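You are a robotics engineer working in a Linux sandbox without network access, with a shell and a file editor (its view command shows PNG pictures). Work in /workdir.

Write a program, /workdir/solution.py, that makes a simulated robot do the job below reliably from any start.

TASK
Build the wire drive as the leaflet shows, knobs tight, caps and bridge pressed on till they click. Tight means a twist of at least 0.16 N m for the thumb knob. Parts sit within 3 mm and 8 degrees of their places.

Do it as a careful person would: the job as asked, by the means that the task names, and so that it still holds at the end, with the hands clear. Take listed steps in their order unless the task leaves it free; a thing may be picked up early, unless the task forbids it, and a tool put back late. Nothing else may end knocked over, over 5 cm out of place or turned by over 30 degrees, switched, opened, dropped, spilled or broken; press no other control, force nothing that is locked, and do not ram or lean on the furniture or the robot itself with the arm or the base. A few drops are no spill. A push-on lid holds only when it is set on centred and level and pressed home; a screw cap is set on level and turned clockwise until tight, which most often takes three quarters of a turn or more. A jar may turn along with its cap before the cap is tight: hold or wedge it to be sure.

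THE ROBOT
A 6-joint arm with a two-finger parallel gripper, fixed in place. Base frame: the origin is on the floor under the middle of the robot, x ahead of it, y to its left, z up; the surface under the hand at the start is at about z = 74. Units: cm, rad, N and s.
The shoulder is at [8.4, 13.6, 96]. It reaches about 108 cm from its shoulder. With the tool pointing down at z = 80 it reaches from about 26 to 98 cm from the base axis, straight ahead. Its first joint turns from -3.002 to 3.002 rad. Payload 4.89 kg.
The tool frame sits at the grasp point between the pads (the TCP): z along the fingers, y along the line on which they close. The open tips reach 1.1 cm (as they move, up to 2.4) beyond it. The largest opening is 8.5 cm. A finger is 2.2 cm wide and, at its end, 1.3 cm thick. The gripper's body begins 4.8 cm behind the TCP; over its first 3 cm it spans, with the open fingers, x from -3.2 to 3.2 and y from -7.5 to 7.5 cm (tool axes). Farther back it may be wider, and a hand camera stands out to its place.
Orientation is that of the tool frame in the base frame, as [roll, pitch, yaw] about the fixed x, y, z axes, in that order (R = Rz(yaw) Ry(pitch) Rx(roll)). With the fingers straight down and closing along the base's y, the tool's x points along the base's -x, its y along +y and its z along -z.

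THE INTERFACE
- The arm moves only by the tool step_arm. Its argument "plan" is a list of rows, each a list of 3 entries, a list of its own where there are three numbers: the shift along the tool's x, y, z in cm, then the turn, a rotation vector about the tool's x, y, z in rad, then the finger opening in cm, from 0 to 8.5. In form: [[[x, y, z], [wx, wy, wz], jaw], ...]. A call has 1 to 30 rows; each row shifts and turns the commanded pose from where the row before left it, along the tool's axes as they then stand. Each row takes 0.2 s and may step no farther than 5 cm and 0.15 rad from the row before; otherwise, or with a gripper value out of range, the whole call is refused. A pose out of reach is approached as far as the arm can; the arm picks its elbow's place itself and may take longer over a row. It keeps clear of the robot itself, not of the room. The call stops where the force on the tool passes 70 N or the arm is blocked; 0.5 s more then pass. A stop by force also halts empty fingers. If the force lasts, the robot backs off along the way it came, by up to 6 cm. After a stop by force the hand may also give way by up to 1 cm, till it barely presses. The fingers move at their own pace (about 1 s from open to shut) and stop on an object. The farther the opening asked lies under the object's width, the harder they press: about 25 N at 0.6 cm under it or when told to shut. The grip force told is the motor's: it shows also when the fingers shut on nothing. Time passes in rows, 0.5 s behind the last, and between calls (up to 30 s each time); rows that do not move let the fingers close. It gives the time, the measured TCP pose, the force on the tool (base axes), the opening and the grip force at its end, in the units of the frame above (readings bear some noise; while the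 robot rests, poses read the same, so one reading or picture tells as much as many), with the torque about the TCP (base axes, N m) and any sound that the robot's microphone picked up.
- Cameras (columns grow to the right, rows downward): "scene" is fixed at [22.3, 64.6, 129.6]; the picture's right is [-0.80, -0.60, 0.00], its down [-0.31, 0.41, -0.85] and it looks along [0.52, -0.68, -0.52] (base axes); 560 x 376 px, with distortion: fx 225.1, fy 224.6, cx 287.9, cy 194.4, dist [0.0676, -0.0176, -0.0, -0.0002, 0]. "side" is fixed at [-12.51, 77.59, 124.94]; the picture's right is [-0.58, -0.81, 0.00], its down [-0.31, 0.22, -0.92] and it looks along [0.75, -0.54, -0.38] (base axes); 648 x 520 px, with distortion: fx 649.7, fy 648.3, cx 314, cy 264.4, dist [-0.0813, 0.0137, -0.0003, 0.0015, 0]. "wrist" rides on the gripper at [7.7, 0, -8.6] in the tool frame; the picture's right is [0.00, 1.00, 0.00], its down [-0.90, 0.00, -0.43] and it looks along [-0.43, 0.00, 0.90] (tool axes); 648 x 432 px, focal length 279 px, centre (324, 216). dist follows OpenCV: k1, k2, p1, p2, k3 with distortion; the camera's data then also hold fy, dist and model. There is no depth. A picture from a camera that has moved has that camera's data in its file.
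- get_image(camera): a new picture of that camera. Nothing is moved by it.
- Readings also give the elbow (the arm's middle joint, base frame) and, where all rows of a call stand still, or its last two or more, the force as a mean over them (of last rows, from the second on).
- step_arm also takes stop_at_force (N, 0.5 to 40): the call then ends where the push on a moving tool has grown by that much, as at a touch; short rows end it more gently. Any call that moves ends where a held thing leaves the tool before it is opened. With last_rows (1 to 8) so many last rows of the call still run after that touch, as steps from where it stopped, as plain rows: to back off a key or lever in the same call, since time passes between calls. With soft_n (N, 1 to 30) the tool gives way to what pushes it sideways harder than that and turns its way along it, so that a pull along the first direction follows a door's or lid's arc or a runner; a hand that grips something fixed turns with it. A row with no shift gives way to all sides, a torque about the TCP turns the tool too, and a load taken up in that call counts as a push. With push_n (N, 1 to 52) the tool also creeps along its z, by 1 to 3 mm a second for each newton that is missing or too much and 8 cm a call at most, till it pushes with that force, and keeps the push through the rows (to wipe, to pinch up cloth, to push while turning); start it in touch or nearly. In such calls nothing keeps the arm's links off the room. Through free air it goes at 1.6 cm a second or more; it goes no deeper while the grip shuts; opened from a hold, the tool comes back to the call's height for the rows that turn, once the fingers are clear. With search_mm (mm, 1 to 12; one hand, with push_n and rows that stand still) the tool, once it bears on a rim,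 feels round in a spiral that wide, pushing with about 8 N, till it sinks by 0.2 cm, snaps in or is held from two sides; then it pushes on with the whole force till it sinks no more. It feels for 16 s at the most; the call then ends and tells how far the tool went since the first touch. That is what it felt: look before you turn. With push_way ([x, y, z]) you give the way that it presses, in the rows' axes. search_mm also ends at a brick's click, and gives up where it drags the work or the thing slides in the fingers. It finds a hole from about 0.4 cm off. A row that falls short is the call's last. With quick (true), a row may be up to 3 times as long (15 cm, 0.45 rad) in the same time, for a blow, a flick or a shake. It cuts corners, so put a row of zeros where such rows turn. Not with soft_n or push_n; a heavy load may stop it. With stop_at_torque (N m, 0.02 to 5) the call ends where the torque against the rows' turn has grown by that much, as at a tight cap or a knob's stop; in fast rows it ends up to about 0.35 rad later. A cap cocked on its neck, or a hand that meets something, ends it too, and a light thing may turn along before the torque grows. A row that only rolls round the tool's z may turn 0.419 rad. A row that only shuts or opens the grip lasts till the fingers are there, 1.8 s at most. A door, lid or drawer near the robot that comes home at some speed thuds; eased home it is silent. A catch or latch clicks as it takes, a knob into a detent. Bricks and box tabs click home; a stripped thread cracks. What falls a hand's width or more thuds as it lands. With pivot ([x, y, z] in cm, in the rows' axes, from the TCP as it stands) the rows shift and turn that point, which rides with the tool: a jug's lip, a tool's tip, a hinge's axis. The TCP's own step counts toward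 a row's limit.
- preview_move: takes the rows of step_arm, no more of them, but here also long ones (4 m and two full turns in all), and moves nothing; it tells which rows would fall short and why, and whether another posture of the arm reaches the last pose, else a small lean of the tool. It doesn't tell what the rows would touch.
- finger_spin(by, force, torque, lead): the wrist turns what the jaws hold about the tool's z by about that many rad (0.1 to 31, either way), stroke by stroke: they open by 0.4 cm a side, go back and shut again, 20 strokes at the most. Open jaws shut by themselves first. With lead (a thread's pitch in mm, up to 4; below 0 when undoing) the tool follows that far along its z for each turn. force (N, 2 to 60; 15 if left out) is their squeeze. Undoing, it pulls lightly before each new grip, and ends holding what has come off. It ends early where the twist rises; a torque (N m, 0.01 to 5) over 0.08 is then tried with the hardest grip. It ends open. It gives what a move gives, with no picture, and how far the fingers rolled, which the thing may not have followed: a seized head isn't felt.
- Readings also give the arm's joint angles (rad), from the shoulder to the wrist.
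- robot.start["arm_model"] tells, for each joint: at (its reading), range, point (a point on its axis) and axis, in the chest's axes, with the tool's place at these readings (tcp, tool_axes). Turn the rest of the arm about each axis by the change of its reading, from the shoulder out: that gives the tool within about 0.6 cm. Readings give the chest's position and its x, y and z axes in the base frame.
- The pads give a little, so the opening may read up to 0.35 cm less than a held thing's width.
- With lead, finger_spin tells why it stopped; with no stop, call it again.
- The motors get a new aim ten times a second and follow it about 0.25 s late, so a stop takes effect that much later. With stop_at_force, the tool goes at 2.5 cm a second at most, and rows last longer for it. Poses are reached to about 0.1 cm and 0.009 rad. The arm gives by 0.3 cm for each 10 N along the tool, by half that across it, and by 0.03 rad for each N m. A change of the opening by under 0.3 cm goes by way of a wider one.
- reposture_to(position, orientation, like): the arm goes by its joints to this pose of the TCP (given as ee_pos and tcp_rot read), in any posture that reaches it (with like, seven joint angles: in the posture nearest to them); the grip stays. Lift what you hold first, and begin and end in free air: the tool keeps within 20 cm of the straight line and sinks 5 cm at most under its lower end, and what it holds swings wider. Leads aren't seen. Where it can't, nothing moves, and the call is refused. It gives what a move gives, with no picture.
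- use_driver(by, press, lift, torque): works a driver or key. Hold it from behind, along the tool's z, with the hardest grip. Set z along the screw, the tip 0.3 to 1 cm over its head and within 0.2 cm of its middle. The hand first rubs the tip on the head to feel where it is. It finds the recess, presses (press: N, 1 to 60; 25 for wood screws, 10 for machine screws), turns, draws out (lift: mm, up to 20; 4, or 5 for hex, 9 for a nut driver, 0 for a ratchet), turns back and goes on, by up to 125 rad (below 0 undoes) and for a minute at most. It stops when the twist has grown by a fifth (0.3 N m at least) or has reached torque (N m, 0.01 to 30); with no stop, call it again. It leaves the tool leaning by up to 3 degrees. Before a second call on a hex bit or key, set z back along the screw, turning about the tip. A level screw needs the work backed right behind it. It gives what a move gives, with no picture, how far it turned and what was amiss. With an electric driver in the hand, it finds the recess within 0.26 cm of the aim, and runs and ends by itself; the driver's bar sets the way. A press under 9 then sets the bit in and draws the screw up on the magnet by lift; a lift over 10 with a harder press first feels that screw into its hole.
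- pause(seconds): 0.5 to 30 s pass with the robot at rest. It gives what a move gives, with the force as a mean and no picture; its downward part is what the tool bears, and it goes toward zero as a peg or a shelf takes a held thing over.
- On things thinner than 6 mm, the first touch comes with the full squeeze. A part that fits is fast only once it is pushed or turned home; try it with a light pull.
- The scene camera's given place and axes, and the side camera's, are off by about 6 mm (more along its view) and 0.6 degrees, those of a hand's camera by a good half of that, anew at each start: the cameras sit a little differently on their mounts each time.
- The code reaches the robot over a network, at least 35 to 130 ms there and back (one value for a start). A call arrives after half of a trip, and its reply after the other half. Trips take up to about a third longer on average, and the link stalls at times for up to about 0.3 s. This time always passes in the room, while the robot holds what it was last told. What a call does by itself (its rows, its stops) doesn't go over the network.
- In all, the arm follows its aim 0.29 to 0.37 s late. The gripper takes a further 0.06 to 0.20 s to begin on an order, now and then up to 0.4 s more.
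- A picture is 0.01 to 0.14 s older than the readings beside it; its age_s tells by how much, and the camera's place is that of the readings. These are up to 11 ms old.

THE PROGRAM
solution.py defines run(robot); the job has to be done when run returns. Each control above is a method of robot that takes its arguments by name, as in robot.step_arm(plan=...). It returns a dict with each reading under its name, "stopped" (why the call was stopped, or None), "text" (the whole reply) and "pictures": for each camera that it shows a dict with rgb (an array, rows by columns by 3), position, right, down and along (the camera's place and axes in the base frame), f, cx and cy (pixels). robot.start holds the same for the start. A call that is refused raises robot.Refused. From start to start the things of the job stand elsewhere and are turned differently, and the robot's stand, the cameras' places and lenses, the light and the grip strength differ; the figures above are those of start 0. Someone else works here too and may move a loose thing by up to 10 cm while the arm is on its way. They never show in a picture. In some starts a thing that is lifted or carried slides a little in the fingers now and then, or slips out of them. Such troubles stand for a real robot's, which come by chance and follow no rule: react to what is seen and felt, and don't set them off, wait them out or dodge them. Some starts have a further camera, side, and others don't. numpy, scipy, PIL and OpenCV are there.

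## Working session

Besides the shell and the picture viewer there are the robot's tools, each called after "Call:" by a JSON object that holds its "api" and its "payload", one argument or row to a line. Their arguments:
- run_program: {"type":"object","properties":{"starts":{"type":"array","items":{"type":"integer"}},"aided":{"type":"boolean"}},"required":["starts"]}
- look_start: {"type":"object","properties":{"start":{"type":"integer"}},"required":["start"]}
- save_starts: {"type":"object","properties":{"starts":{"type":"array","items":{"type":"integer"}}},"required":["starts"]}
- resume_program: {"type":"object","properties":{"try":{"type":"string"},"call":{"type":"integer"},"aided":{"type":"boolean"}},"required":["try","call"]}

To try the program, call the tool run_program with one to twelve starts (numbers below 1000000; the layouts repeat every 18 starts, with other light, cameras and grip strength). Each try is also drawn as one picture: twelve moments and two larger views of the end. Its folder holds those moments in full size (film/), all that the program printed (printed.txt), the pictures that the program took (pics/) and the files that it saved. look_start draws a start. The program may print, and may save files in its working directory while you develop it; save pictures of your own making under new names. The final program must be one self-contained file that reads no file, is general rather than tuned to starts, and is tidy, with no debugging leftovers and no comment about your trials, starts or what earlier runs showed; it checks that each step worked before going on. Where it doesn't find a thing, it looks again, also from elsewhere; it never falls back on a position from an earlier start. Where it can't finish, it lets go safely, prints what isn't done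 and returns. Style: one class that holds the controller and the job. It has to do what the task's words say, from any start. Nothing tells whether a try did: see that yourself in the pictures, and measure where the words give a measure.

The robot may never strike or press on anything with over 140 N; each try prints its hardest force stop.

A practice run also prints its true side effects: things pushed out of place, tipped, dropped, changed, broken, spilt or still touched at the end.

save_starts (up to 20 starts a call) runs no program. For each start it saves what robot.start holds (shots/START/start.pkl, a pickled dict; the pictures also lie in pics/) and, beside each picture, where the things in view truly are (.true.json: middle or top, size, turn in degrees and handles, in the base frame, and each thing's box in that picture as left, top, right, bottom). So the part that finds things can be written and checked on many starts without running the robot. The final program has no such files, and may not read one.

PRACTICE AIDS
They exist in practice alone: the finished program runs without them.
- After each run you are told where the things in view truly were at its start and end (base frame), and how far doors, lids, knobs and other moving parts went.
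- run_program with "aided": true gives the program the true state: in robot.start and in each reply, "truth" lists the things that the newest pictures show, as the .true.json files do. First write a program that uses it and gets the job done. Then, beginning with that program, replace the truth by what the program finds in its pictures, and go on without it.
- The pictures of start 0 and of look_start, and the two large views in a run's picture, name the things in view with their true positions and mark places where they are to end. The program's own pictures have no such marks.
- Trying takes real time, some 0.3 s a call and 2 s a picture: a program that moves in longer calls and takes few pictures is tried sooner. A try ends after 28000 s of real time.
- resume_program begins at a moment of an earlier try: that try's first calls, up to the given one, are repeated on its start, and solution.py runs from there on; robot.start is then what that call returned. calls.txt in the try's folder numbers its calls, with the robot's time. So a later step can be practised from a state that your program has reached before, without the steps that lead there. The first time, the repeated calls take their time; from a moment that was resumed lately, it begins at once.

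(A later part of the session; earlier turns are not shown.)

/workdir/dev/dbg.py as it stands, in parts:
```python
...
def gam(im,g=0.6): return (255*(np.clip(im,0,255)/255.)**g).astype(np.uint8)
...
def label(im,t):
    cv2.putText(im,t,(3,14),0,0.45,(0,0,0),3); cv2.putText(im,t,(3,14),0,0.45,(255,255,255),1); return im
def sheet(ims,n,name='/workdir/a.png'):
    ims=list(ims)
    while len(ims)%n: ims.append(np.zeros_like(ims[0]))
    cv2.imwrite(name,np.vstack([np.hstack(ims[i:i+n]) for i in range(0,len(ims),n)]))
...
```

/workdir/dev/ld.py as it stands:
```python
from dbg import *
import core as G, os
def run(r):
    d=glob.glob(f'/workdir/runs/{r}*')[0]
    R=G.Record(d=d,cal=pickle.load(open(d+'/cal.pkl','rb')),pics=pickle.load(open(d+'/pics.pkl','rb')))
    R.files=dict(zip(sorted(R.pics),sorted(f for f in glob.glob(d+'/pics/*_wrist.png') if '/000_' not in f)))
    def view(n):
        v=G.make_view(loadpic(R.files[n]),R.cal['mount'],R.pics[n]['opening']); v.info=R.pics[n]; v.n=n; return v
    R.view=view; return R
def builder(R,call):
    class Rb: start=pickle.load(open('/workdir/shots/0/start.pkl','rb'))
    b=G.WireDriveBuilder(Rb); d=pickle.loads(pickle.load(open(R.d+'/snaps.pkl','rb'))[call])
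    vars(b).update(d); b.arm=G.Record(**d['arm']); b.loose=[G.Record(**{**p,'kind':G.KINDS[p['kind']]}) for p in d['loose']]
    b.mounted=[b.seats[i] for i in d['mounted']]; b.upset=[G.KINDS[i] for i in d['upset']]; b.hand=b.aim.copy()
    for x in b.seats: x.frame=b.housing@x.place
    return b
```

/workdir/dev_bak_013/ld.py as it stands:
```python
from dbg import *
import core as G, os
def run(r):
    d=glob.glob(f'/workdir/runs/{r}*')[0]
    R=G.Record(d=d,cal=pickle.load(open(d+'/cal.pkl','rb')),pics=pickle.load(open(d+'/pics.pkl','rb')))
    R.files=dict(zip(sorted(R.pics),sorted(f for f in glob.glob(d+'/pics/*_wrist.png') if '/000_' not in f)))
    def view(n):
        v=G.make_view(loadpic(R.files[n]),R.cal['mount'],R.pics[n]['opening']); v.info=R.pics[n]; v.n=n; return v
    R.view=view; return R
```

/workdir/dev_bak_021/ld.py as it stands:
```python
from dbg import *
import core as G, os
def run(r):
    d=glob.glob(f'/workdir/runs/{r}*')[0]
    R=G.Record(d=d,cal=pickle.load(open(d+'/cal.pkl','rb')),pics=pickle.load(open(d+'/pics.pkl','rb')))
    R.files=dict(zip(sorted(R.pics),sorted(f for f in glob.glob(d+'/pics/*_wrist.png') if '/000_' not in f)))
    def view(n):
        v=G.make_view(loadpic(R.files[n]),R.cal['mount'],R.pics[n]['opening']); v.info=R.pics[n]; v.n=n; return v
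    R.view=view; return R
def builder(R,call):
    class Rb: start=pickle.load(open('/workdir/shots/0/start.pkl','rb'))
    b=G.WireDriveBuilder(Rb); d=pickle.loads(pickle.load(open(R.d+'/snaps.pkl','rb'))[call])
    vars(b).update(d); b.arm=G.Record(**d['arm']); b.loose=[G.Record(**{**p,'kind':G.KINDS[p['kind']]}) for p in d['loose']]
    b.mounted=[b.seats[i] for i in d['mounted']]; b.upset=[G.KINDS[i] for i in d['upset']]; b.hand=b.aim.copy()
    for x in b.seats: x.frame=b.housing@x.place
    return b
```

```bash
cd /workdir; cut -c1-200 runs/024_start126/log.txt | sed -n 1,110p
```

```text
 study [pic3] + 16 minmark 1.53 odd [] - []
housing [61.78 19.99 76.92] [0.1  0.2  0.51]
# 50 [<inlet guide -11.2>] t 119.9 cpu 53
  grasp t 131.7 <inlet guide [73.9 54.3 75.3] up1.0 m1.75> {opening=2.60 mark=2.37 width=1.20} lean 0.0  w 1.18 24.3 
  hold 60 True [0.74 0.74] [ 0. -0.  0.] [0. 0. 0.] 
   . 66 step_arm {'stop_at_force': 8} [ 0.05  0.05 -0.  ] F [0.2, 0.3, 0.3] w 1.18 touch 
  lower True [ 0.05  0.05 -0.  ] [0.2, 0.3, 0.3]
 inspect <inlet guide -11.2> 0.74 
# 77 [<middle guide 0.0>] t 165.9 cpu 56
  grasp t 180.4 <middle guide [63.1  2.8 75.3] up1.0 m1.33> {opening=2.60 mark=1.94 width=1.20} lean 0.0  w 1.18 24.6 
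  hold 86 True [0.58 0.54] [-0. -0. -0.] [-0.  0. -0.] 
   . 92 step_arm {'stop_at_force': 8} [-0.18  0.01  0.36] F [0.6, 2.0, 0.9] w 1.18 touch 
   . 93 step_arm {'push_n': 8, 'search_mm': 3} [-0.27 -0.06  0.  ] F [0.7, 1.0, 1.2] w 1.18 stopped in row 3: it sank and bears again, or is held from two sides; the commanded pose is now the measured
  lower True [-0.27 -0.06  0.  ] [0.7, 1.0, 1.2]
 inspect <middle guide 0.0> 0.82 
# 104 [<outlet guide 11.2>] t 216.1 cpu 58
  grasp t 231.6 <outlet guide [75.3 18.7 75.3] up1.0 m1.70> {opening=2.60 mark=1.75 width=1.20} lean 0.0  w 1.2 25.0 
  hold 113 True [0.68 0.69] [0. 0. 0.] [ 0.  0. -0.] 
   . 119 step_arm {'stop_at_force': 8} [-0.02  0.02 -0.01] F [-0.5, 0.2, -0.5] w 1.2 touch 
  lower True [-0.02  0.02 -0.01] [-0.5, 0.2, -0.5]
 inspect <outlet guide 11.2> 0.75 
# 130 [<drive roll -4.5>] t 261.7 cpu 61
  study [pic132] + [<pressure roll [29.2 23.6 74.5] up1.0 m1.28>] - []
  grasp t 273.1 <drive roll [44.7 41.6 74.5] up1.0 m1.85> {opening=5.34 mark=2.36 width=3.94} lean 0.0  w 4.0 24.9 
  hold 139 True [0.64 0.71] [ 0. -0.  0.] [ 0. -0. -0.] 
   . 145 step_arm {'stop_at_force': 8} [ 0.02 -0.01  0.05] F [0.2, 0.6, -0.3] w 4.0 touch 
  lower True [ 0.02 -0.01  0.05] [0.2, 0.6, -0.3]
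 inspect <drive roll -4.5> 0.77 
# 156 [<drive roll 4.5>] t 308.9 cpu 63
  grasp t 322.9 <drive roll [ 47.5 -12.1  74.5] up1.0 m1.83> {opening=5.34 mark=2.39 width=3.94} lean 0.0  w 3.97 25.6 
  hold 166 True [0.77 0.76] [-0. -0. -0.] [-0. -0.  0.] 
   . 172 step_arm {'stop_at_force': 8} [-0.02 -0.04  0.  ] F [-0.4, 0.0, -0.2] w 3.97 touch 
  lower True [-0.02 -0.04  0.  ] [-0.4, 0.0, -0.2]
 inspect <drive roll 4.5> 0.8 
# 183 [<thumb knob -4.5>] t 359.8 cpu 65
  grasp t 372.7 <thumb knob [56.3 -7.5 75. ] up1.0 m1.70> {opening=3.88 mark=2.28 width=2.48} lean 0.0  w 2.5 22.3 
  hold 193 True [0.77 0.8 ] [0. 0. 0.] [0. 0. 0.] 
   . 195 step_arm {'stop_at_force': 8} [-0.01 -0.04  0.59] F [0.8, -0.1, 0.5] w 2.5 touch 
  lower True [-0.01 -0.04  0.59] [0.8, -0.1, 0.5]
  . 196 finger_spin {'by': 20, 'force': 15, 'torque': 0.22, 'lead': 1}  F [-0.4, 0.2, 0.7] w 3.72  ['fingers rolled: 18.151', 'strokes: 7']
  . 198 finger_spin {'by': 20, 'force': 15, 'torque': 0.22, 'lead': 1}  F [0.6, -0.5, -0.4] w 3.58  ['fingers rolled: 15.708', 'strokes: 6']
  . 200 finger_spin {'by': 20, 'force': 15, 'torque': 0.22, 'lead': 1}  F [-0.2, -0.1, 0.0] w 3.71 the twist at the wrist rose to the torque asked for ['fingers rolled: 3.997', 'strokes: 4']
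# 210 [<thumb knob 4.5>] t 563.4 cpu 67
  grasp t 605.1 <thumb knob [85.1 47.3 75. ] up1.0 m1.66> {mark=3.93 width=2.48 opening=3.88} lean 0.16 ('pinch', array([1., 0., 0.]), array([0. , 0.1, 0.7])) w 2.47 22.8 
  set_down up [0. 0. 1.]
   . 224 step_arm {'stop_at_force': 3} [-34.44  14.45  -5.17] F [0.1, -0.8, 0.7] w 2.47 touch 
  grasp t 625.4 <thumb knob [74.1 50.  75. ] up1.0 m1.71> {opening=3.88 mark=2.31 width=2.48} lean 0.0  w 2.48 23.1 
  hold 236 True [0.73 0.73] [ 0. -0.  0.] [-0.  0. -0.] 
   . 239 step_arm {'stop_at_force': 8} [-0.01 -0.05  0.63] F [0.9, 0.1, 0.6] w 2.48 touch 
  lower True [-0.01 -0.05  0.63] [0.9, 0.1, 0.6]
  . 240 finger_spin {'by': 20, 'force': 15, 'torque': 0.22, 'lead': 1}  F [-0.6, -0.1, 0.5] w 3.74  ['fingers rolled: 18.326', 'strokes: 7']
  . 242 finger_spin {'by': 20, 'force': 15, 'torque': 0.22, 'lead': 1}  F [-0.4, 0.5, -0.3] w 3.74  ['fingers rolled: 15.708', 'strokes: 6']
  . 244 finger_spin {'by': 20, 'force': 15, 'torque': 0.22, 'lead': 1}  F [-0.4, 0.8, -0.6] w 3.74 the twist at the wrist rose to the torque asked for ['fingers rolled: 3.543', 'strokes: 4']
# 254 [<left red arm -1.3>] t 814.6 cpu 93
  grasp t 827.1 <left red arm [73.  30.7 74.7] up1.0 m2.00> {opening=2.38 mark=2.32 width=0.98} lean 0.0  w 0.99 27.1 
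  hold 263 False [0.23 0.24] [-0.02  0.   -0.  ] [ 0.   -0.   -0.01] 
  !! 263 insert the left red arm did not go onto its seat [63.79 24.55 85.19] t 831.8 None
recover 263 [<left red arm -1.3>]
 set_down up [0. 0. 1.]
  . 266 step_arm {'stop_at_force': 3} [-10.69 -18.23  -2.79] F [0.3, -0.2, -0.7] w 0.99 touch 
# 268 [<left red arm -1.3>] t 842.7 cpu 96
  grasp t 851.1 <left red arm [46.1 36.  74.7] up1.0 m2.01> {opening=2.38 mark=2.37 width=0.98} lean 0.0  w 0.99 26.5 
  hold 277 True [0.83 0.85] [ 0.01 -0.    0.  ] [ 0. -0.  0.] 
   . 279 step_arm {'stop_at_force': 8} [ 0.04 -0.05  2.85] F [-0.1, -0.4, 0.0] w 0.99 touch 
   . 280 step_arm {'push_n': 8, 'search_mm': 3} [ 0.16 -0.49  0.07] F [-0.2, 1.7, 1.0] w 0.99 stopped in row 3: it sank and bears again, or is held from two sides; the commanded pose is now the measur
  lower True [ 0.16 -0.49  0.07] [-0.2, 1.7, 1.0]
  pin_down 300 0.76 ('<left red arm [63.6 25.3 78. ] up1.0 m1.76>', array([-5.3,  1.9,  1.1]), np.float64(5.0), '')
  !! 300 inspect the left red arm is not down on its seat [66.73 26.47 92.72] t 912.1 None
recover 300 [<left red arm -1.3>]
# 301 [<left red arm -1.3>] t 926.5 cpu 110
  grasp t 995.8 <left red arm [63.7 25.3 78. ] up1.0 m1.76> {mark=2.92 width=0.98 opening=1.98} lean 0.05 ('pinch', array([-1., -0.,  0.]), array([-3.2, -0.7,  1.6])) w 0.99 26.5 
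  set_down up [0. 0. 1.]
   . 311 step_arm {'stop_at_force': 3} [-10.82 -17.53  -2.98] F [-0.4, 0.3, -0.9] w 0.99 touch 
  grasp t 1015.4 <left red arm [46.  36.1 74.7] up1.0 m2.03> {opening=2.38 mark=2.39 width=0.98} lean 0.0  w 1.01 26.4 
  hold 323 True [0.77 0.82] [ 0.01 -0.    0.  ] [-0. -0.  0.] 
   . 329 step_arm {'stop_at_force': 8} [0.02 0.03 0.03] F [0.3, 1.0, 0.2] w 1.01 touch 
  lower True [0.02 0.03 0.03] [0.3, 1.0, 0.2]
 inspect <left red arm -1.3> 0.8 
# 340 [<right red arm 1.3>] t 1050.4 cpu 175
  grasp t 1063.8 <right red arm [49.3 25.8 74.7] up1.0 m1.99> {opening=2.38 mark=2.25 width=0.98} lean 0.0  w 1.0 26.2 
  hold 351 True [0.83 0.84] [-0. -0.  0.] [-0.  0.  0.] 
   . 357 step_arm {'stop_at_force': 8} [-0.02  0.02 -0.  ] F [-0.2, -0.3, 0.2] w 1.0 touch 
  lower True [-0.02  0.02 -0.  ] [-0.2, -0.3, 0.2]
 inspect <right red arm 1.3> 0.8 
# 368 [<green bridge 0.0>] t 1100.5 cpu 177
  grasp t 1113.3 <green bridge [78.3 43.1 74.8] up1.0 m1.87> {opening=5.60 mark=2.32 width=4.20} lean 0.0  w 4.21 25.2 
  hold 378 True [0.82 0.82] [ 0. -0.  0.] [ 0. -0.  0.] 
   . 382 step_arm {'stop_at_force': 8} [0.   0.01 0.06] F [0.8, 5.3, -1.9] w 4.21 touch ['heard: snap']
  lower True [0.   0.01 0.06] [0.8, 5.3, -1.9]
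# 393 [<pressure roll -4.5>] t 1145.2 cpu 179
  grasp t 1157.3 <pressure roll [63.2 52.4 74.5] up1.0 m2.04> {opening=5.36 mark=2.39 width=3.96} lean 0.0  w 3.94 25.7 
  hold 403 True [0.77 0.77] [-0.  0.  0.] [-0. -0.  0.] 
  lower True [0.05 0.03 1.11] [-0.4, 0.4, -0.9]
 inspect <pressure roll -4.5> 0.84 
# 420 [<pressure roll 4.5>] t 1192.3 cpu 182
  grasp t 1205.3 <pressure roll [76.8 -6.3 74.5] up1.0 m1.95> {opening=5.36 mark=2.33 width=3.96} lean 0.0  w 3.96 26.2 
  hold 430 True [0.86 0.88] [ 0. -0.  0.] [ 0. -0. -0.] 
  lower True [ 0.04 -0.01  1.06] [0.3, -0.5, -1.4]
 inspect <pressure roll 4.5> 0.84 
# 446 [<yellow cap -4.5>] t 1237.8 cpu 184
  grasp t 1254.0 <yellow cap [60.6 37.6 74.7] up1.0 m1.94> {opening=3.28 mark=2.35 width=1.88} lean 0.0  w 1.87 26.5 
  hold 455 True [0.74 0.74] [-0. -0.  0.] [-0. -0. -0.] 
   . 457 step_arm {'stop_at_force': 8} [-0.05 -0.1  -0.02] F [-0.9, -2.2, 7.2] w 1.87  ['heard: snap']
  lower True [-0.05 -0.1  -0.02] [-0.9, -2.2, 7.2]
# 469 [<yellow cap 4.5>] t 1285.7 cpu 190
  grasp t 1297.6 <yellow cap [58.7 -2.7 74.7] up1.0 m1.88> {opening=3.28 mark=2.33 width=1.88} lean 0.0  w 1.88 27.1 
  hold 478 True [0.86 0.87] [0. 0. 0.] [ 0. -0.  0.] 
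   . 482 step_arm {'stop_at_force': 8} [ 0.01  0.01 -0.01] F [-1.9, -0.4, 7.6] w 1.88  ['heard: snap']
  lower True [ 0.01  0.01 -0.01] [-1.9, -0.4, 7.6]
# 493 [<tensioner -8.6>] t 1330.0 cpu 193
```

```bash
cd /workdir/dev; cat dbg.py | head -60; cat > y2.py <<'EOF'
from ld import *
import sys
R=run(sys.argv[1]); lo,hi=int(sys.argv[2]),int(sys.argv[3])
ims=[label(gam(R.view(n).image,0.7)[:,:,::-1].copy(),str(n)) for n in sorted(R.pics) if lo<=n<=hi]
print(len(ims)); sheet(ims,int(sys.argv[4]) if len(sys.argv)>4 else 3)
EOF
python3 y2.py 024_start125 255 330 3
```

```text
import sys,pickle,cv2,numpy as np
sys.path.insert(0,'/workdir/dev')
np.set_printoptions(suppress=True, linewidth=200, precision=3)
def gam(im,g=0.6): return (255*(np.clip(im,0,255)/255.)**g).astype(np.uint8)
def overlay(G,view,items,size=(480,360),pad=14,others=(),full=False):
    E=[G.edges_in(view,s,f,others,2) for s,f in items]; E=[e for e in E if e]
    P=np.vstack([G.project(view,G.apply(f,s.corners)) for s,f in items])
    lo=np.clip(P.min(0)-pad,0,[600,400]);hi=np.clip(P.max(0)+pad,40,[648,432])
    if full: lo=np.zeros(2);hi=np.array([648,432.])
    k=min(size[0]/(hi-lo)[0],size[1]/(hi-lo)[1]); c=(lo+hi)/2
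    M=np.array([[-k,0,size[0]/2+k*c[0]],[0,-k,size[1]/2+k*c[1]]])
    im=cv2.warpAffine(gam(view.image)[:,:,::-1].copy(),M,size,flags=cv2.INTER_CUBIC)
    for e in E:
        for p,r in zip(e.pixels@M[:,:2].T+M[:,2],e.rim):
            cv2.circle(im,(int(p[0]*16),int(p[1]*16)),14,(0,255,0) if r else (255,255,0),-1,cv2.LINE_AA,4)
    return im
def label(im,t):
    cv2.putText(im,t,(3,14),0,0.45,(0,0,0),3); cv2.putText(im,t,(3,14),0,0.45,(255,255,255),1); return im
def sheet(ims,n,name='/workdir/a.png'):
    ims=list(ims)
    while len(ims)%n: ims.append(np.zeros_like(ims[0]))
    cv2.imwrite(name,np.vstack([np.hstack(ims[i:i+n]) for i in range(0,len(ims),n)]))
def solidfit(G,groups,shape):
    """per solid: shifts of the six bounding faces"""
    for k,c in enumerate(list(shape.solids)+list(shape.holes)):
        lo,hi=c.min(0),c.max(0); A=[];b=[];w=[]
        for views,frame in groups:
            for e in G.gather(views,shape,frame,(),6):
                o,s=G.nearest_edges(e,2.0); m=shape.owner[e.ids]==k
                t=(shape.points[e.ids][m]-lo)/np.maximum(hi-lo,1e-6); sl=e.slope[m]@frame[:3,:3]
                A.append(np.c_[sl*(1-t),sl*t]);b.append(o[m]);w.append(s[m]**2)
        A=np.vstack(A);b=np.concatenate(b);w=np.concatenate(w);x=np.zeros(6)
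        for wd in (2,1.2,0.8,0.6,0.5,0.5):
            ww=w/(1+((b-A@x)/wd)**2)**2; x=np.linalg.solve(A.T*ww@A+np.eye(6)*30,A.T*ww@b)
        print(k,len(b),'lo',lo.round(2),'hi',hi.round(2),'-> lo',(lo+x[:3]).round(2),'hi',(hi+x[3:]).round(2))
import json,glob
def loadpic(f):
    j=json.load(open(f[:-4]+'.json')); j['rgb']=cv2.imread(f)[:,:,::-1].copy(); return j
def paint(c):
    return (255*np.clip(c['red'][...,None]*[0,0,1]+c['blue'][...,None]*[1,.3,0]+c['green'][...,None]*[0,1,0]+c['yellow'][...,None]*[0,1,1]+c['grey'][...,None]*[.6,.6,.6]+c['pale'][...,None]*[.4,.4,.4],0,1)).astype(np.uint8)
13
```

View /workdir/a.png

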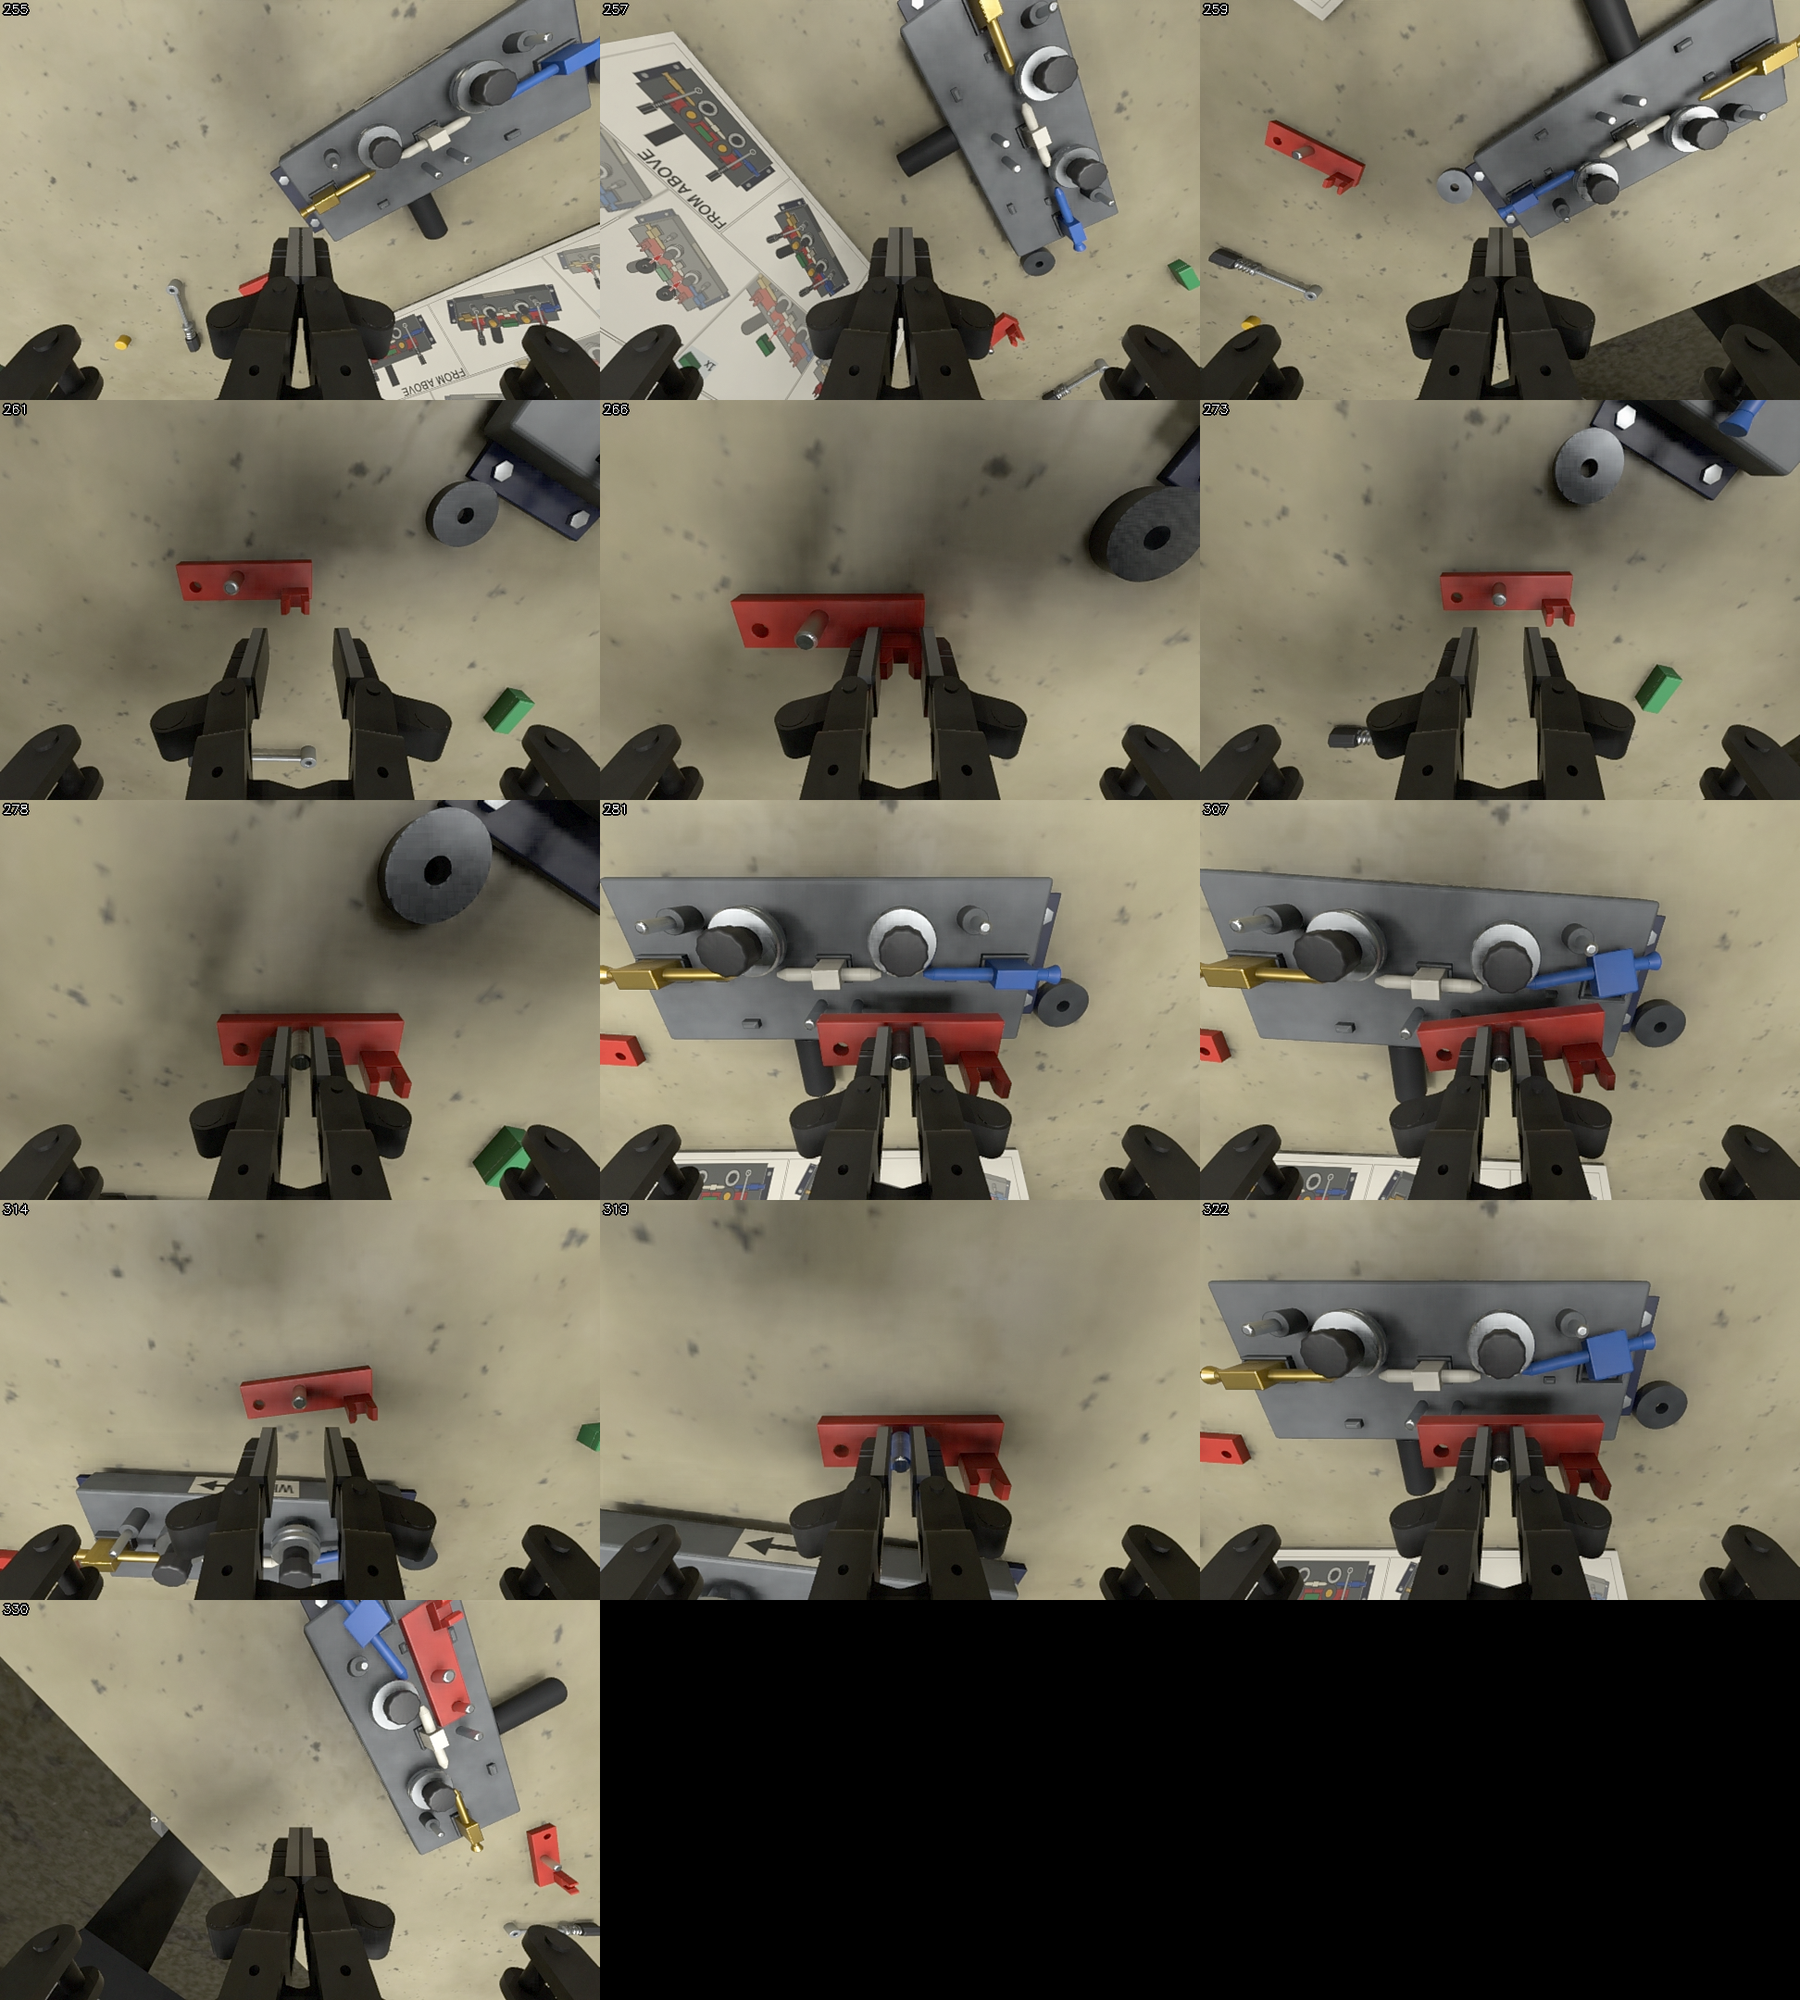

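```bash
cd /workdir/dev; python3 y2.py 024_start126 254 295 3; grep -A8 -h '^# .*red arm' ../runs/0{19,20,21,22,24}*/log.txt | grep -E 'stop_at_force.: 8|twist|push_n|lower False' | cut -c1-130 | awk '{print}' | grep -vE '\] (-?0\.0[0-9]?| )\]' | head -120
```

```text
12
   . 224 step_arm {'stop_at_force': 8} [ 0.08 -0.05  0.01] F [0.4, 0.0, 0.0] w 1.0 touch 
   . 246 step_arm {'stop_at_force': 8} [0.07 0.09 2.79] F [-0.5, -0.8, 0.1] w 1.01 touch 
   . 247 step_arm {'push_n': 8, 'search_mm': 3} [ 0.1   0.03 -0.04] F [0.2, 0.5, 0.4] w 1.01 stopped in row 3: it sank and bears a
   . 246 step_arm {'stop_at_force': 8} [-0.   -0.05  0.01] F [-0.7, 0.0, 0.4] w 0.99 touch 
   . 285 step_arm {'stop_at_force': 8} [ 0.02 -0.02  0.04] F [0.8, -0.3, 0.1] w 4.19 touch ['heard: snap']
   . 269 step_arm {'stop_at_force': 8} [0.05 0.03 0.39] F [0.3, -0.8, 1.1] w 1.0 touch 
   twist False [0.03 0.02 0.42] [5.0, -2.0, 3.3]
   twist True [-0.    0.06  0.02] [-3.0, -2.9, -0.2]
   . 314 step_arm {'stop_at_force': 8} [ 0.    0.02 -0.01] F [0.3, 0.0, 1.3] w 1.01 touch 
   . 215 step_arm {'stop_at_force': 8} [0.02 0.07 0.03] F [-0.6, -0.1, 0.4] w 0.99 touch 
   . 234 step_arm {'stop_at_force': 8} [-0.05 -0.01  0.  ] F [0.0, -0.4, 1.1] w 0.99 touch 
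   . 243 step_arm {'stop_at_force': 8} [-0.01 -0.05  0.51] F [0.6, -0.4, 0.4] w 0.99 touch 
   twist False [-0.   -0.09  0.5 ] [4.5, -1.5, 0.5]
   twist True [ 0.   -0.08  0.25] [-6.2, -2.5, 1.2]
   . 282 step_arm {'stop_at_force': 8} [-0.    0.1   0.01] F [0.1, 1.0, 0.6] w 1.0 touch 
   . 207 step_arm {'stop_at_force': 8} [0.01 0.02 0.32] F [-0.8, 0.2, 2.7] w 1.04 touch 
   twist True [ 0.01 -0.04  0.05] [-3.9, 1.4, 0.8]
   . 238 step_arm {'stop_at_force': 8} [-0.02  0.08  2.74] F [-0.5, -0.8, -0.7] w 1.0 touch 
   . 322 step_arm {'stop_at_force': 8} [ 0.04 -0.06 -0.01] F [0.2, 0.0, -0.4] w 1.0 touch 
   . 343 step_arm {'stop_at_force': 8} [ 0.03 -0.04  2.78] F [0.2, -0.3, -0.8] w 0.99 touch 
   . 344 step_arm {'push_n': 8, 'search_mm': 3} [ 0.05 -0.03  0.01] F [-0.4, 0.6, -0.4] w 0.99 stopped in row 3: it sank and bears
   . 222 step_arm {'stop_at_force': 8} [-0.01  0.05  0.01] F [0.5, -1.4, -1.3] w 0.99 touch 
   . 259 step_arm {'stop_at_force': 8} [0.01 0.02 2.85] F [0.9, 1.4, -0.3] w 1.02 touch 
   . 260 step_arm {'push_n': 8, 'search_mm': 3} [ 0.03 -0.06 -0.01] F [1.3, -0.2, 0.6] w 1.02 stopped in row 3: it sank and bears 
   . 283 step_arm {'stop_at_force': 8} [0.01 0.02 0.  ] F [-0.3, 0.3, -0.4] w 0.99 touch 
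   . 261 step_arm {'stop_at_force': 8} [-0.06 -0.01 -0.02] F [0.3, -0.3, -0.5] w 0.98 touch 
   . 284 step_arm {'stop_at_force': 8} [-0.02 -0.08 -0.03] F [0.8, 0.5, 0.1] w 0.99 touch 
   . 224 step_arm {'stop_at_force': 8} [-0.01  0.02 -0.02] F [0.6, -0.9, 1.1] w 1.03 touch 
   . 199 step_arm {'stop_at_force': 8} [-0.02  0.07 -0.03] F [-0.3, -1.0, 1.0] w 1.03 touch 
   . 223 step_arm {'stop_at_force': 8} [-0.05  0.06  0.47] F [-0.5, 0.8, 0.6] w 1.01 touch 
   twist False [0.01 0.13 0.45] [9.6, -0.5, 1.4]
   twist True [-0.01 -0.04  0.11] [-6.6, 1.2, 2.5]
   . 202 step_arm {'stop_at_force': 8} [ 0.    0.07 -0.03] F [-0.7, 0.4, 0.6] w 0.99 touch 
   . 224 step_arm {'stop_at_force': 8} [-0.02 -0.07 -0.  ] F [-0.1, 0.1, 0.5] w 0.97 touch 
   . 248 step_arm {'stop_at_force': 8} [-0.01 -0.05  0.45] F [0.1, 0.1, 1.4] w 1.01 touch 
   twist False [-0.01 -0.09  0.46] [5.1, -0.6, 2.9]
   twist True [ 0.02 -0.1   0.18] [-4.6, 1.4, 0.4]
   . 227 step_arm {'stop_at_force': 8} [-0.11  0.1  -0.04] F [-0.6, 0.2, -0.3] w 1.03 touch 
   . 250 step_arm {'stop_at_force': 8} [-0.09 -0.14  0.48] F [0.6, 2.1, -0.7] w 1.0 touch 
   twist False [-0.04  0.08  0.49] [8.1, 0.1, 3.5]
   twist True [-0.05 -0.11  0.08] [-3.5, 2.3, 0.2]
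   . 240 step_arm {'stop_at_force': 8} [-0.02  0.03 -0.  ] F [0.8, -0.9, -0.8] w 0.98 touch 
   . 262 step_arm {'stop_at_force': 8} [ 0.02  0.06 -0.05] F [0.2, 0.1, -0.1] w 1.0 touch 
   . 236 step_arm {'stop_at_force': 8} [ 0.01  0.04 -0.  ] F [-0.6, -0.3, -0.3] w 1.03 touch 
   . 293 step_arm {'stop_at_force': 8} [-0.02  0.05  2.85] F [0.5, 1.0, 0.9] w 0.98 touch 
   . 294 step_arm {'push_n': 8, 'search_mm': 3} [-0.02 -0.01 -0.01] F [0.0, -0.3, 1.0] w 0.98 stopped in row 3: it sank and bears 
   . 318 step_arm {'stop_at_force': 8} [ 0.02 -0.03  0.  ] F [0.3, -0.5, 0.4] w 1.01 touch 
   . 238 step_arm {'stop_at_force': 8} [0.01 0.03 0.02] F [0.1, -0.1, 0.1] w 1.0 touch 
   . 260 step_arm {'stop_at_force': 8} [-0.04  0.04 -0.02] F [-0.4, 1.4, 0.0] w 0.99 touch 
   . 236 step_arm {'stop_at_force': 8} [0.02 0.02 0.  ] F [1.1, 0.9, 0.5] w 1.01 touch 
   . 437 step_arm {'stop_at_force': 8} [ 0.07 -0.12  2.93] F [-0.8, 2.2, -0.4] w 1.01 touch 
   . 438 step_arm {'push_n': 8, 'search_mm': 3} [ 0.02 -0.09 -0.02] F [0.4, 0.4, -0.1] w 1.01 stopped in row 3: it sank and bears 
   . 254 step_arm {'stop_at_force': 8} [ 0.03  0.02 -0.01] F [-0.1, 0.3, 1.0] w 1.01 touch 
   . 279 step_arm {'stop_at_force': 8} [-0.01  0.11 -0.03] F [-0.1, 0.2, 0.1] w 1.0 touch 
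   . 249 step_arm {'stop_at_force': 8} [-0.01  0.03  0.03] F [0.0, 0.8, 0.3] w 1.02 touch 
   . 272 step_arm {'stop_at_force': 8} [-0.05  0.03  0.01] F [-0.9, -0.5, -0.1] w 1.0 touch 
   . 267 step_arm {'stop_at_force': 8} [ 0.01  0.02 -0.  ] F [-0.5, -0.2, 0.0] w 1.01 touch 
   . 290 step_arm {'stop_at_force': 8} [-0.   -0.03 -0.01] F [-0.3, 0.7, 0.4] w 1.0 touch 
   . 270 step_arm {'stop_at_force': 8} [ 0.   -0.02  0.36] F [0.8, 0.3, -0.9] w 0.98 touch 
   twist True [ 0.04  0.05 -0.05] [-2.3, 1.2, -0.5]
   . 298 step_arm {'stop_at_force': 8} [0.01 0.07 0.01] F [0.9, 0.6, 0.8] w 0.99 touch 
   . 307 step_arm {'stop_at_force': 8} [0.01 0.01 0.02] F [0.1, 1.0, 0.0] w 0.99 touch 
   . 332 step_arm {'stop_at_force': 8} [ 0.04  0.08 -0.  ] F [0.6, 0.4, -0.2] w 1.01 touch 
   . 285 step_arm {'stop_at_force': 8} [ 0.02 -0.1   0.41] F [0.2, -2.3, 0.9] w 0.99 touch 
   twist False [ 0.06 -0.23  0.41] [3.4, -2.7, 1.8]
   twist False [ 0.13 -0.3   0.41] [-9.2, -7.1, 4.1]
   . 325 step_arm {'stop_at_force': 8} [-0.07 -0.   -0.02] F [0.6, -2.6, 0.1] w 1.01 touch 
   . 352 step_arm {'stop_at_force': 8} [ 0.01  0.03 -0.04] F [-0.4, 0.4, 0.7] w 0.97 touch 
   . 279 step_arm {'stop_at_force': 8} [ 0.04 -0.05  2.85] F [-0.1, -0.4, 0.0] w 0.99 touch 
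   . 280 step_arm {'push_n': 8, 'search_mm': 3} [ 0.16 -0.49  0.07] F [-0.2, 1.7, 1.0] w 0.99 stopped in row 3: it sank and bears 
   . 329 step_arm {'stop_at_force': 8} [0.02 0.03 0.03] F [0.3, 1.0, 0.2] w 1.01 touch 
   . 357 step_arm {'stop_at_force': 8} [-0.02  0.02 -0.  ] F [-0.2, -0.3, 0.2] w 1.0 touch 
   . 298 step_arm {'stop_at_force': 8} [-0.   -0.05 -0.  ] F [1.3, 0.7, -0.1] w 1.0 touch 
   . 323 step_arm {'stop_at_force': 8} [ 0.   -0.03 -0.02] F [0.5, 3.0, 0.6] w 0.97 touch 
   . 281 step_arm {'stop_at_force': 8} [0.02 0.04 0.02] F [0.2, 0.4, 0.6] w 1.02 touch 
   . 333 step_arm {'stop_at_force': 8} [0.04 0.03 0.35] F [-0.3, 0.5, 0.7] w 0.97 touch 
   twist True [ 0.01  0.08 -0.02] [-2.9, 1.5, 1.4]
```

View /workdir/a.png

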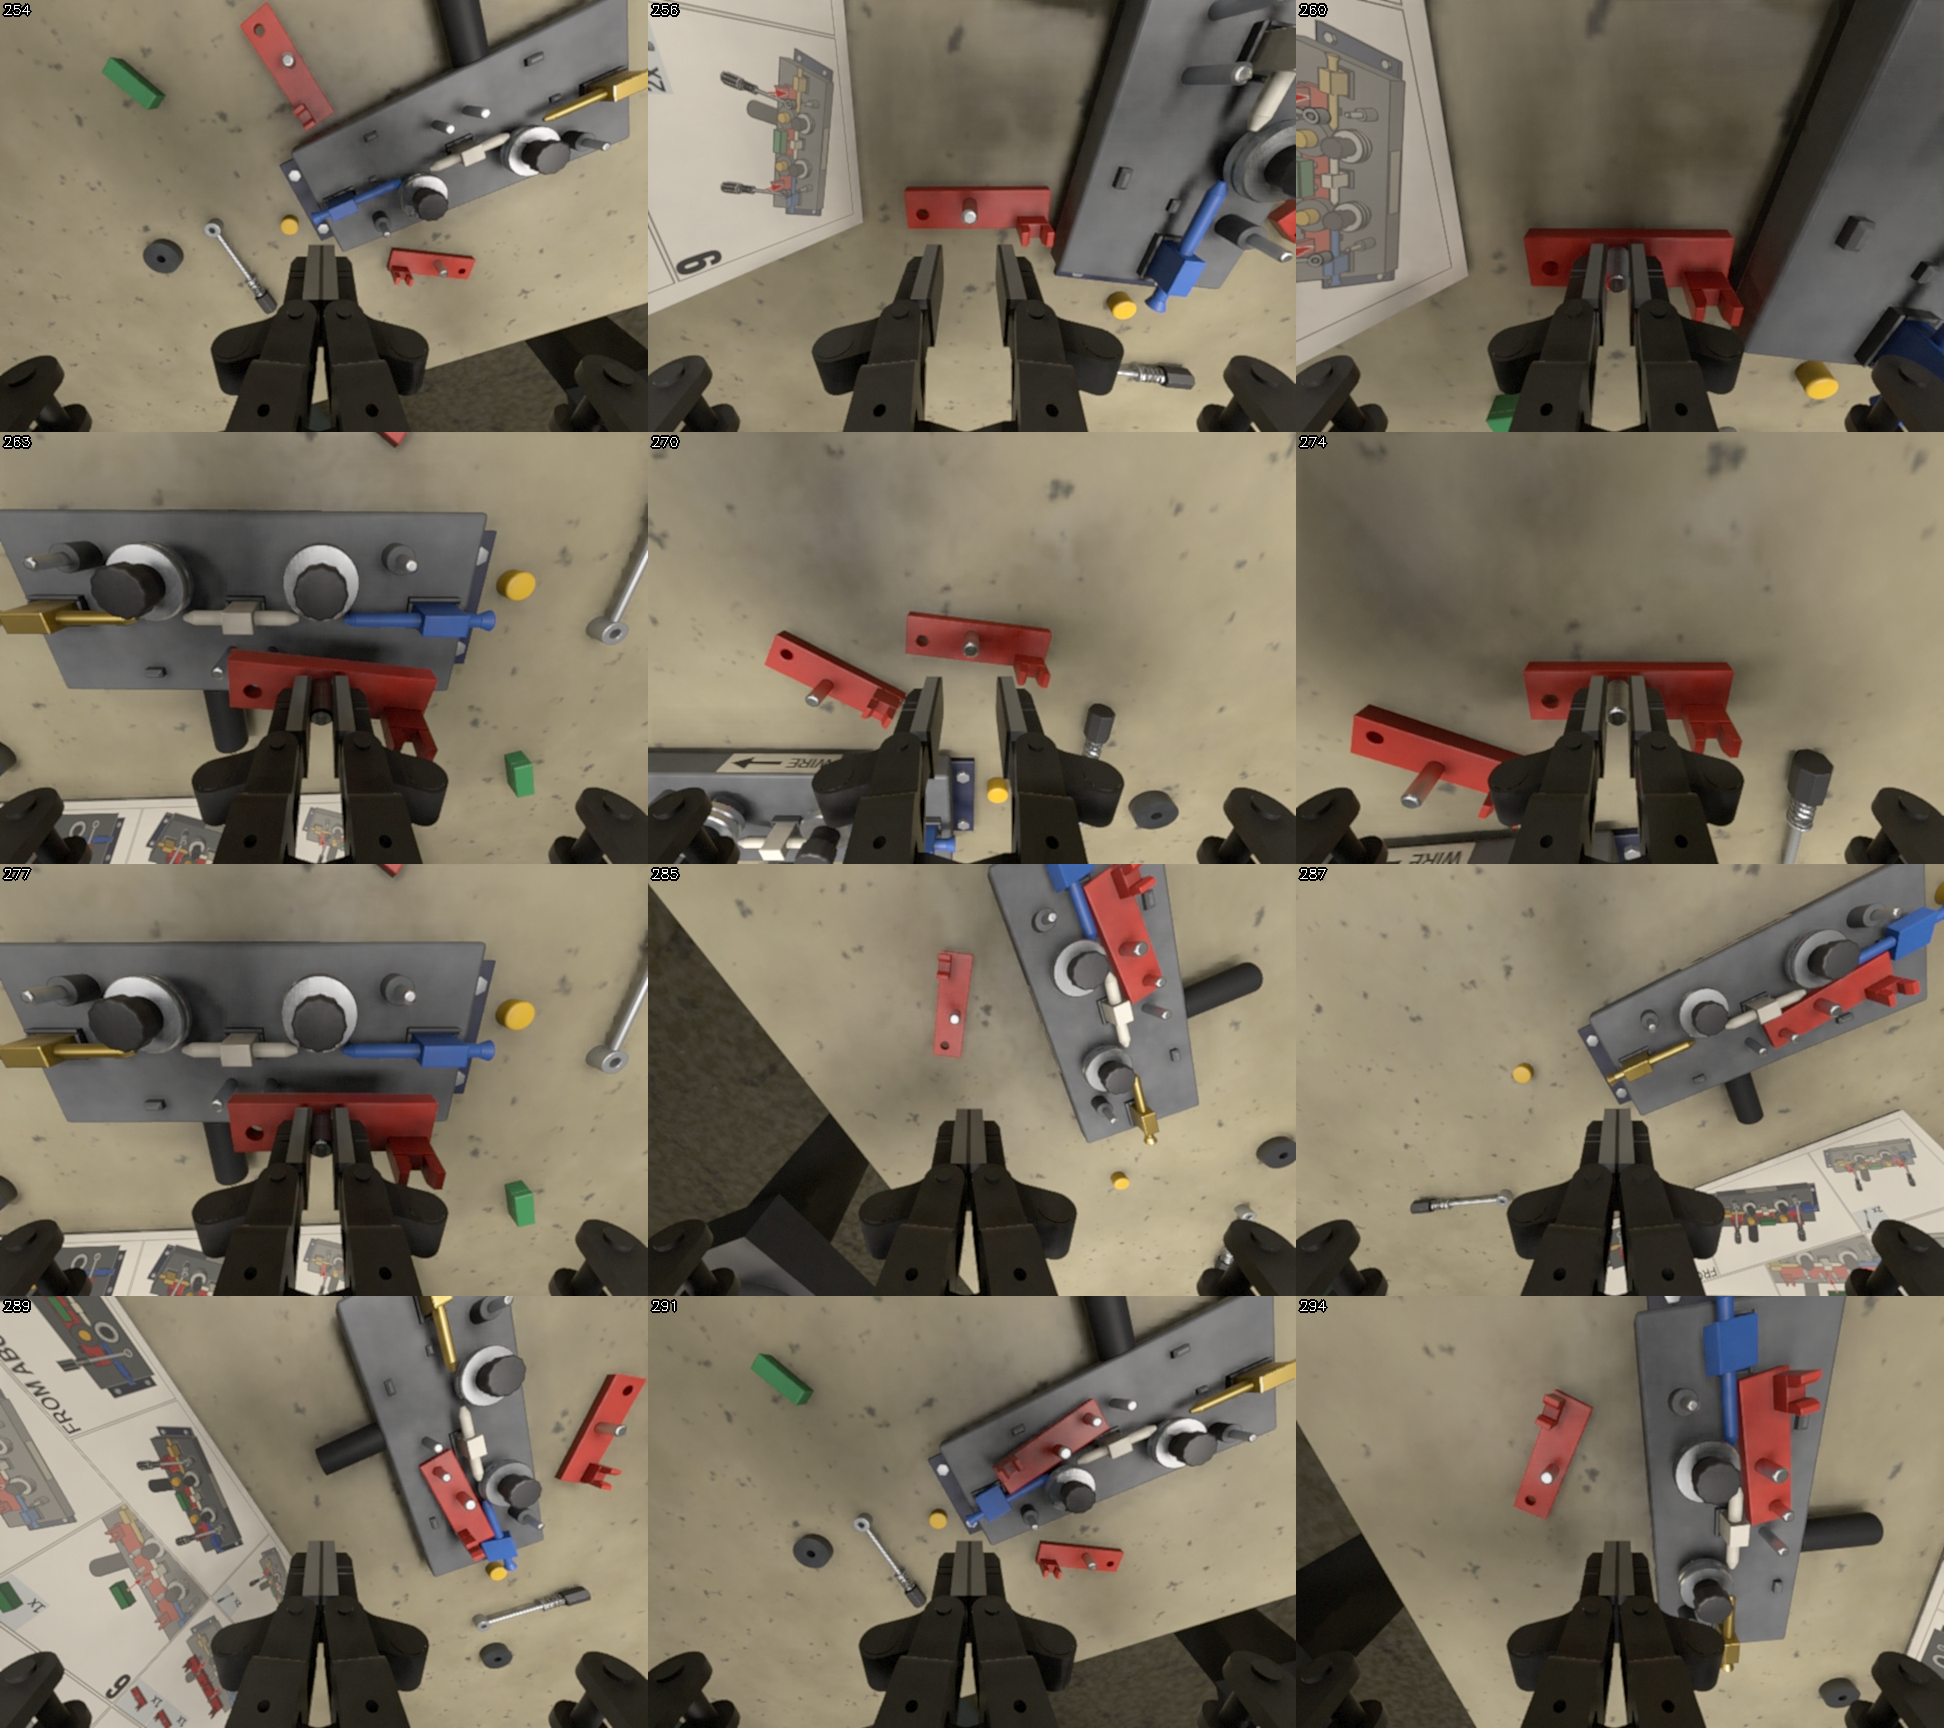

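```bash
cd /workdir; sed -n 278,312p runs/024_start125/calls.txt | cut -c1-260; cat runs/024_start125/pics/$(ls runs/024_start125/pics | grep json | sed -n 100p)
```

```text
278 897.6 s get_image
279 898.8 s step_arm
280 903.7 s step_arm
281 903.8 s get_image
282 905.1 s step_arm
283 906.1 s step_arm
284 907.0 s step_arm
285 913.1 s step_arm
286 914.6 s step_arm
287 916.0 s step_arm
288 917.3 s step_arm
289 918.6 s step_arm
290 920.0 s step_arm
291 921.3 s step_arm
292 922.6 s step_arm
293 923.9 s step_arm
294 925.3 s step_arm
295 926.6 s step_arm
296 927.9 s step_arm
297 929.3 s step_arm
298 930.6 s step_arm
299 931.9 s step_arm
300 933.2 s step_arm
301 934.6 s step_arm
302 935.9 s step_arm
303 937.2 s step_arm
304 938.6 s step_arm
305 939.9 s step_arm
306 942.0 s step_arm
307 942.1 s get_image
308 943.9 s step_arm
309 947.3 s step_arm
310 950.0 s step_arm
311 951.1 s step_arm
312 952.6 s step_arm
{"position": [65.9, 10.67, 93.75], "right": [0.0054, 1.0, -0.0003], "down": [0.9051, -0.0047, 0.4253], "along": [0.4253, -0.0026, -0.9051], "f": 278.7, "cx": 324.0, "cy": 216.0, "age_s": 0.031}
```

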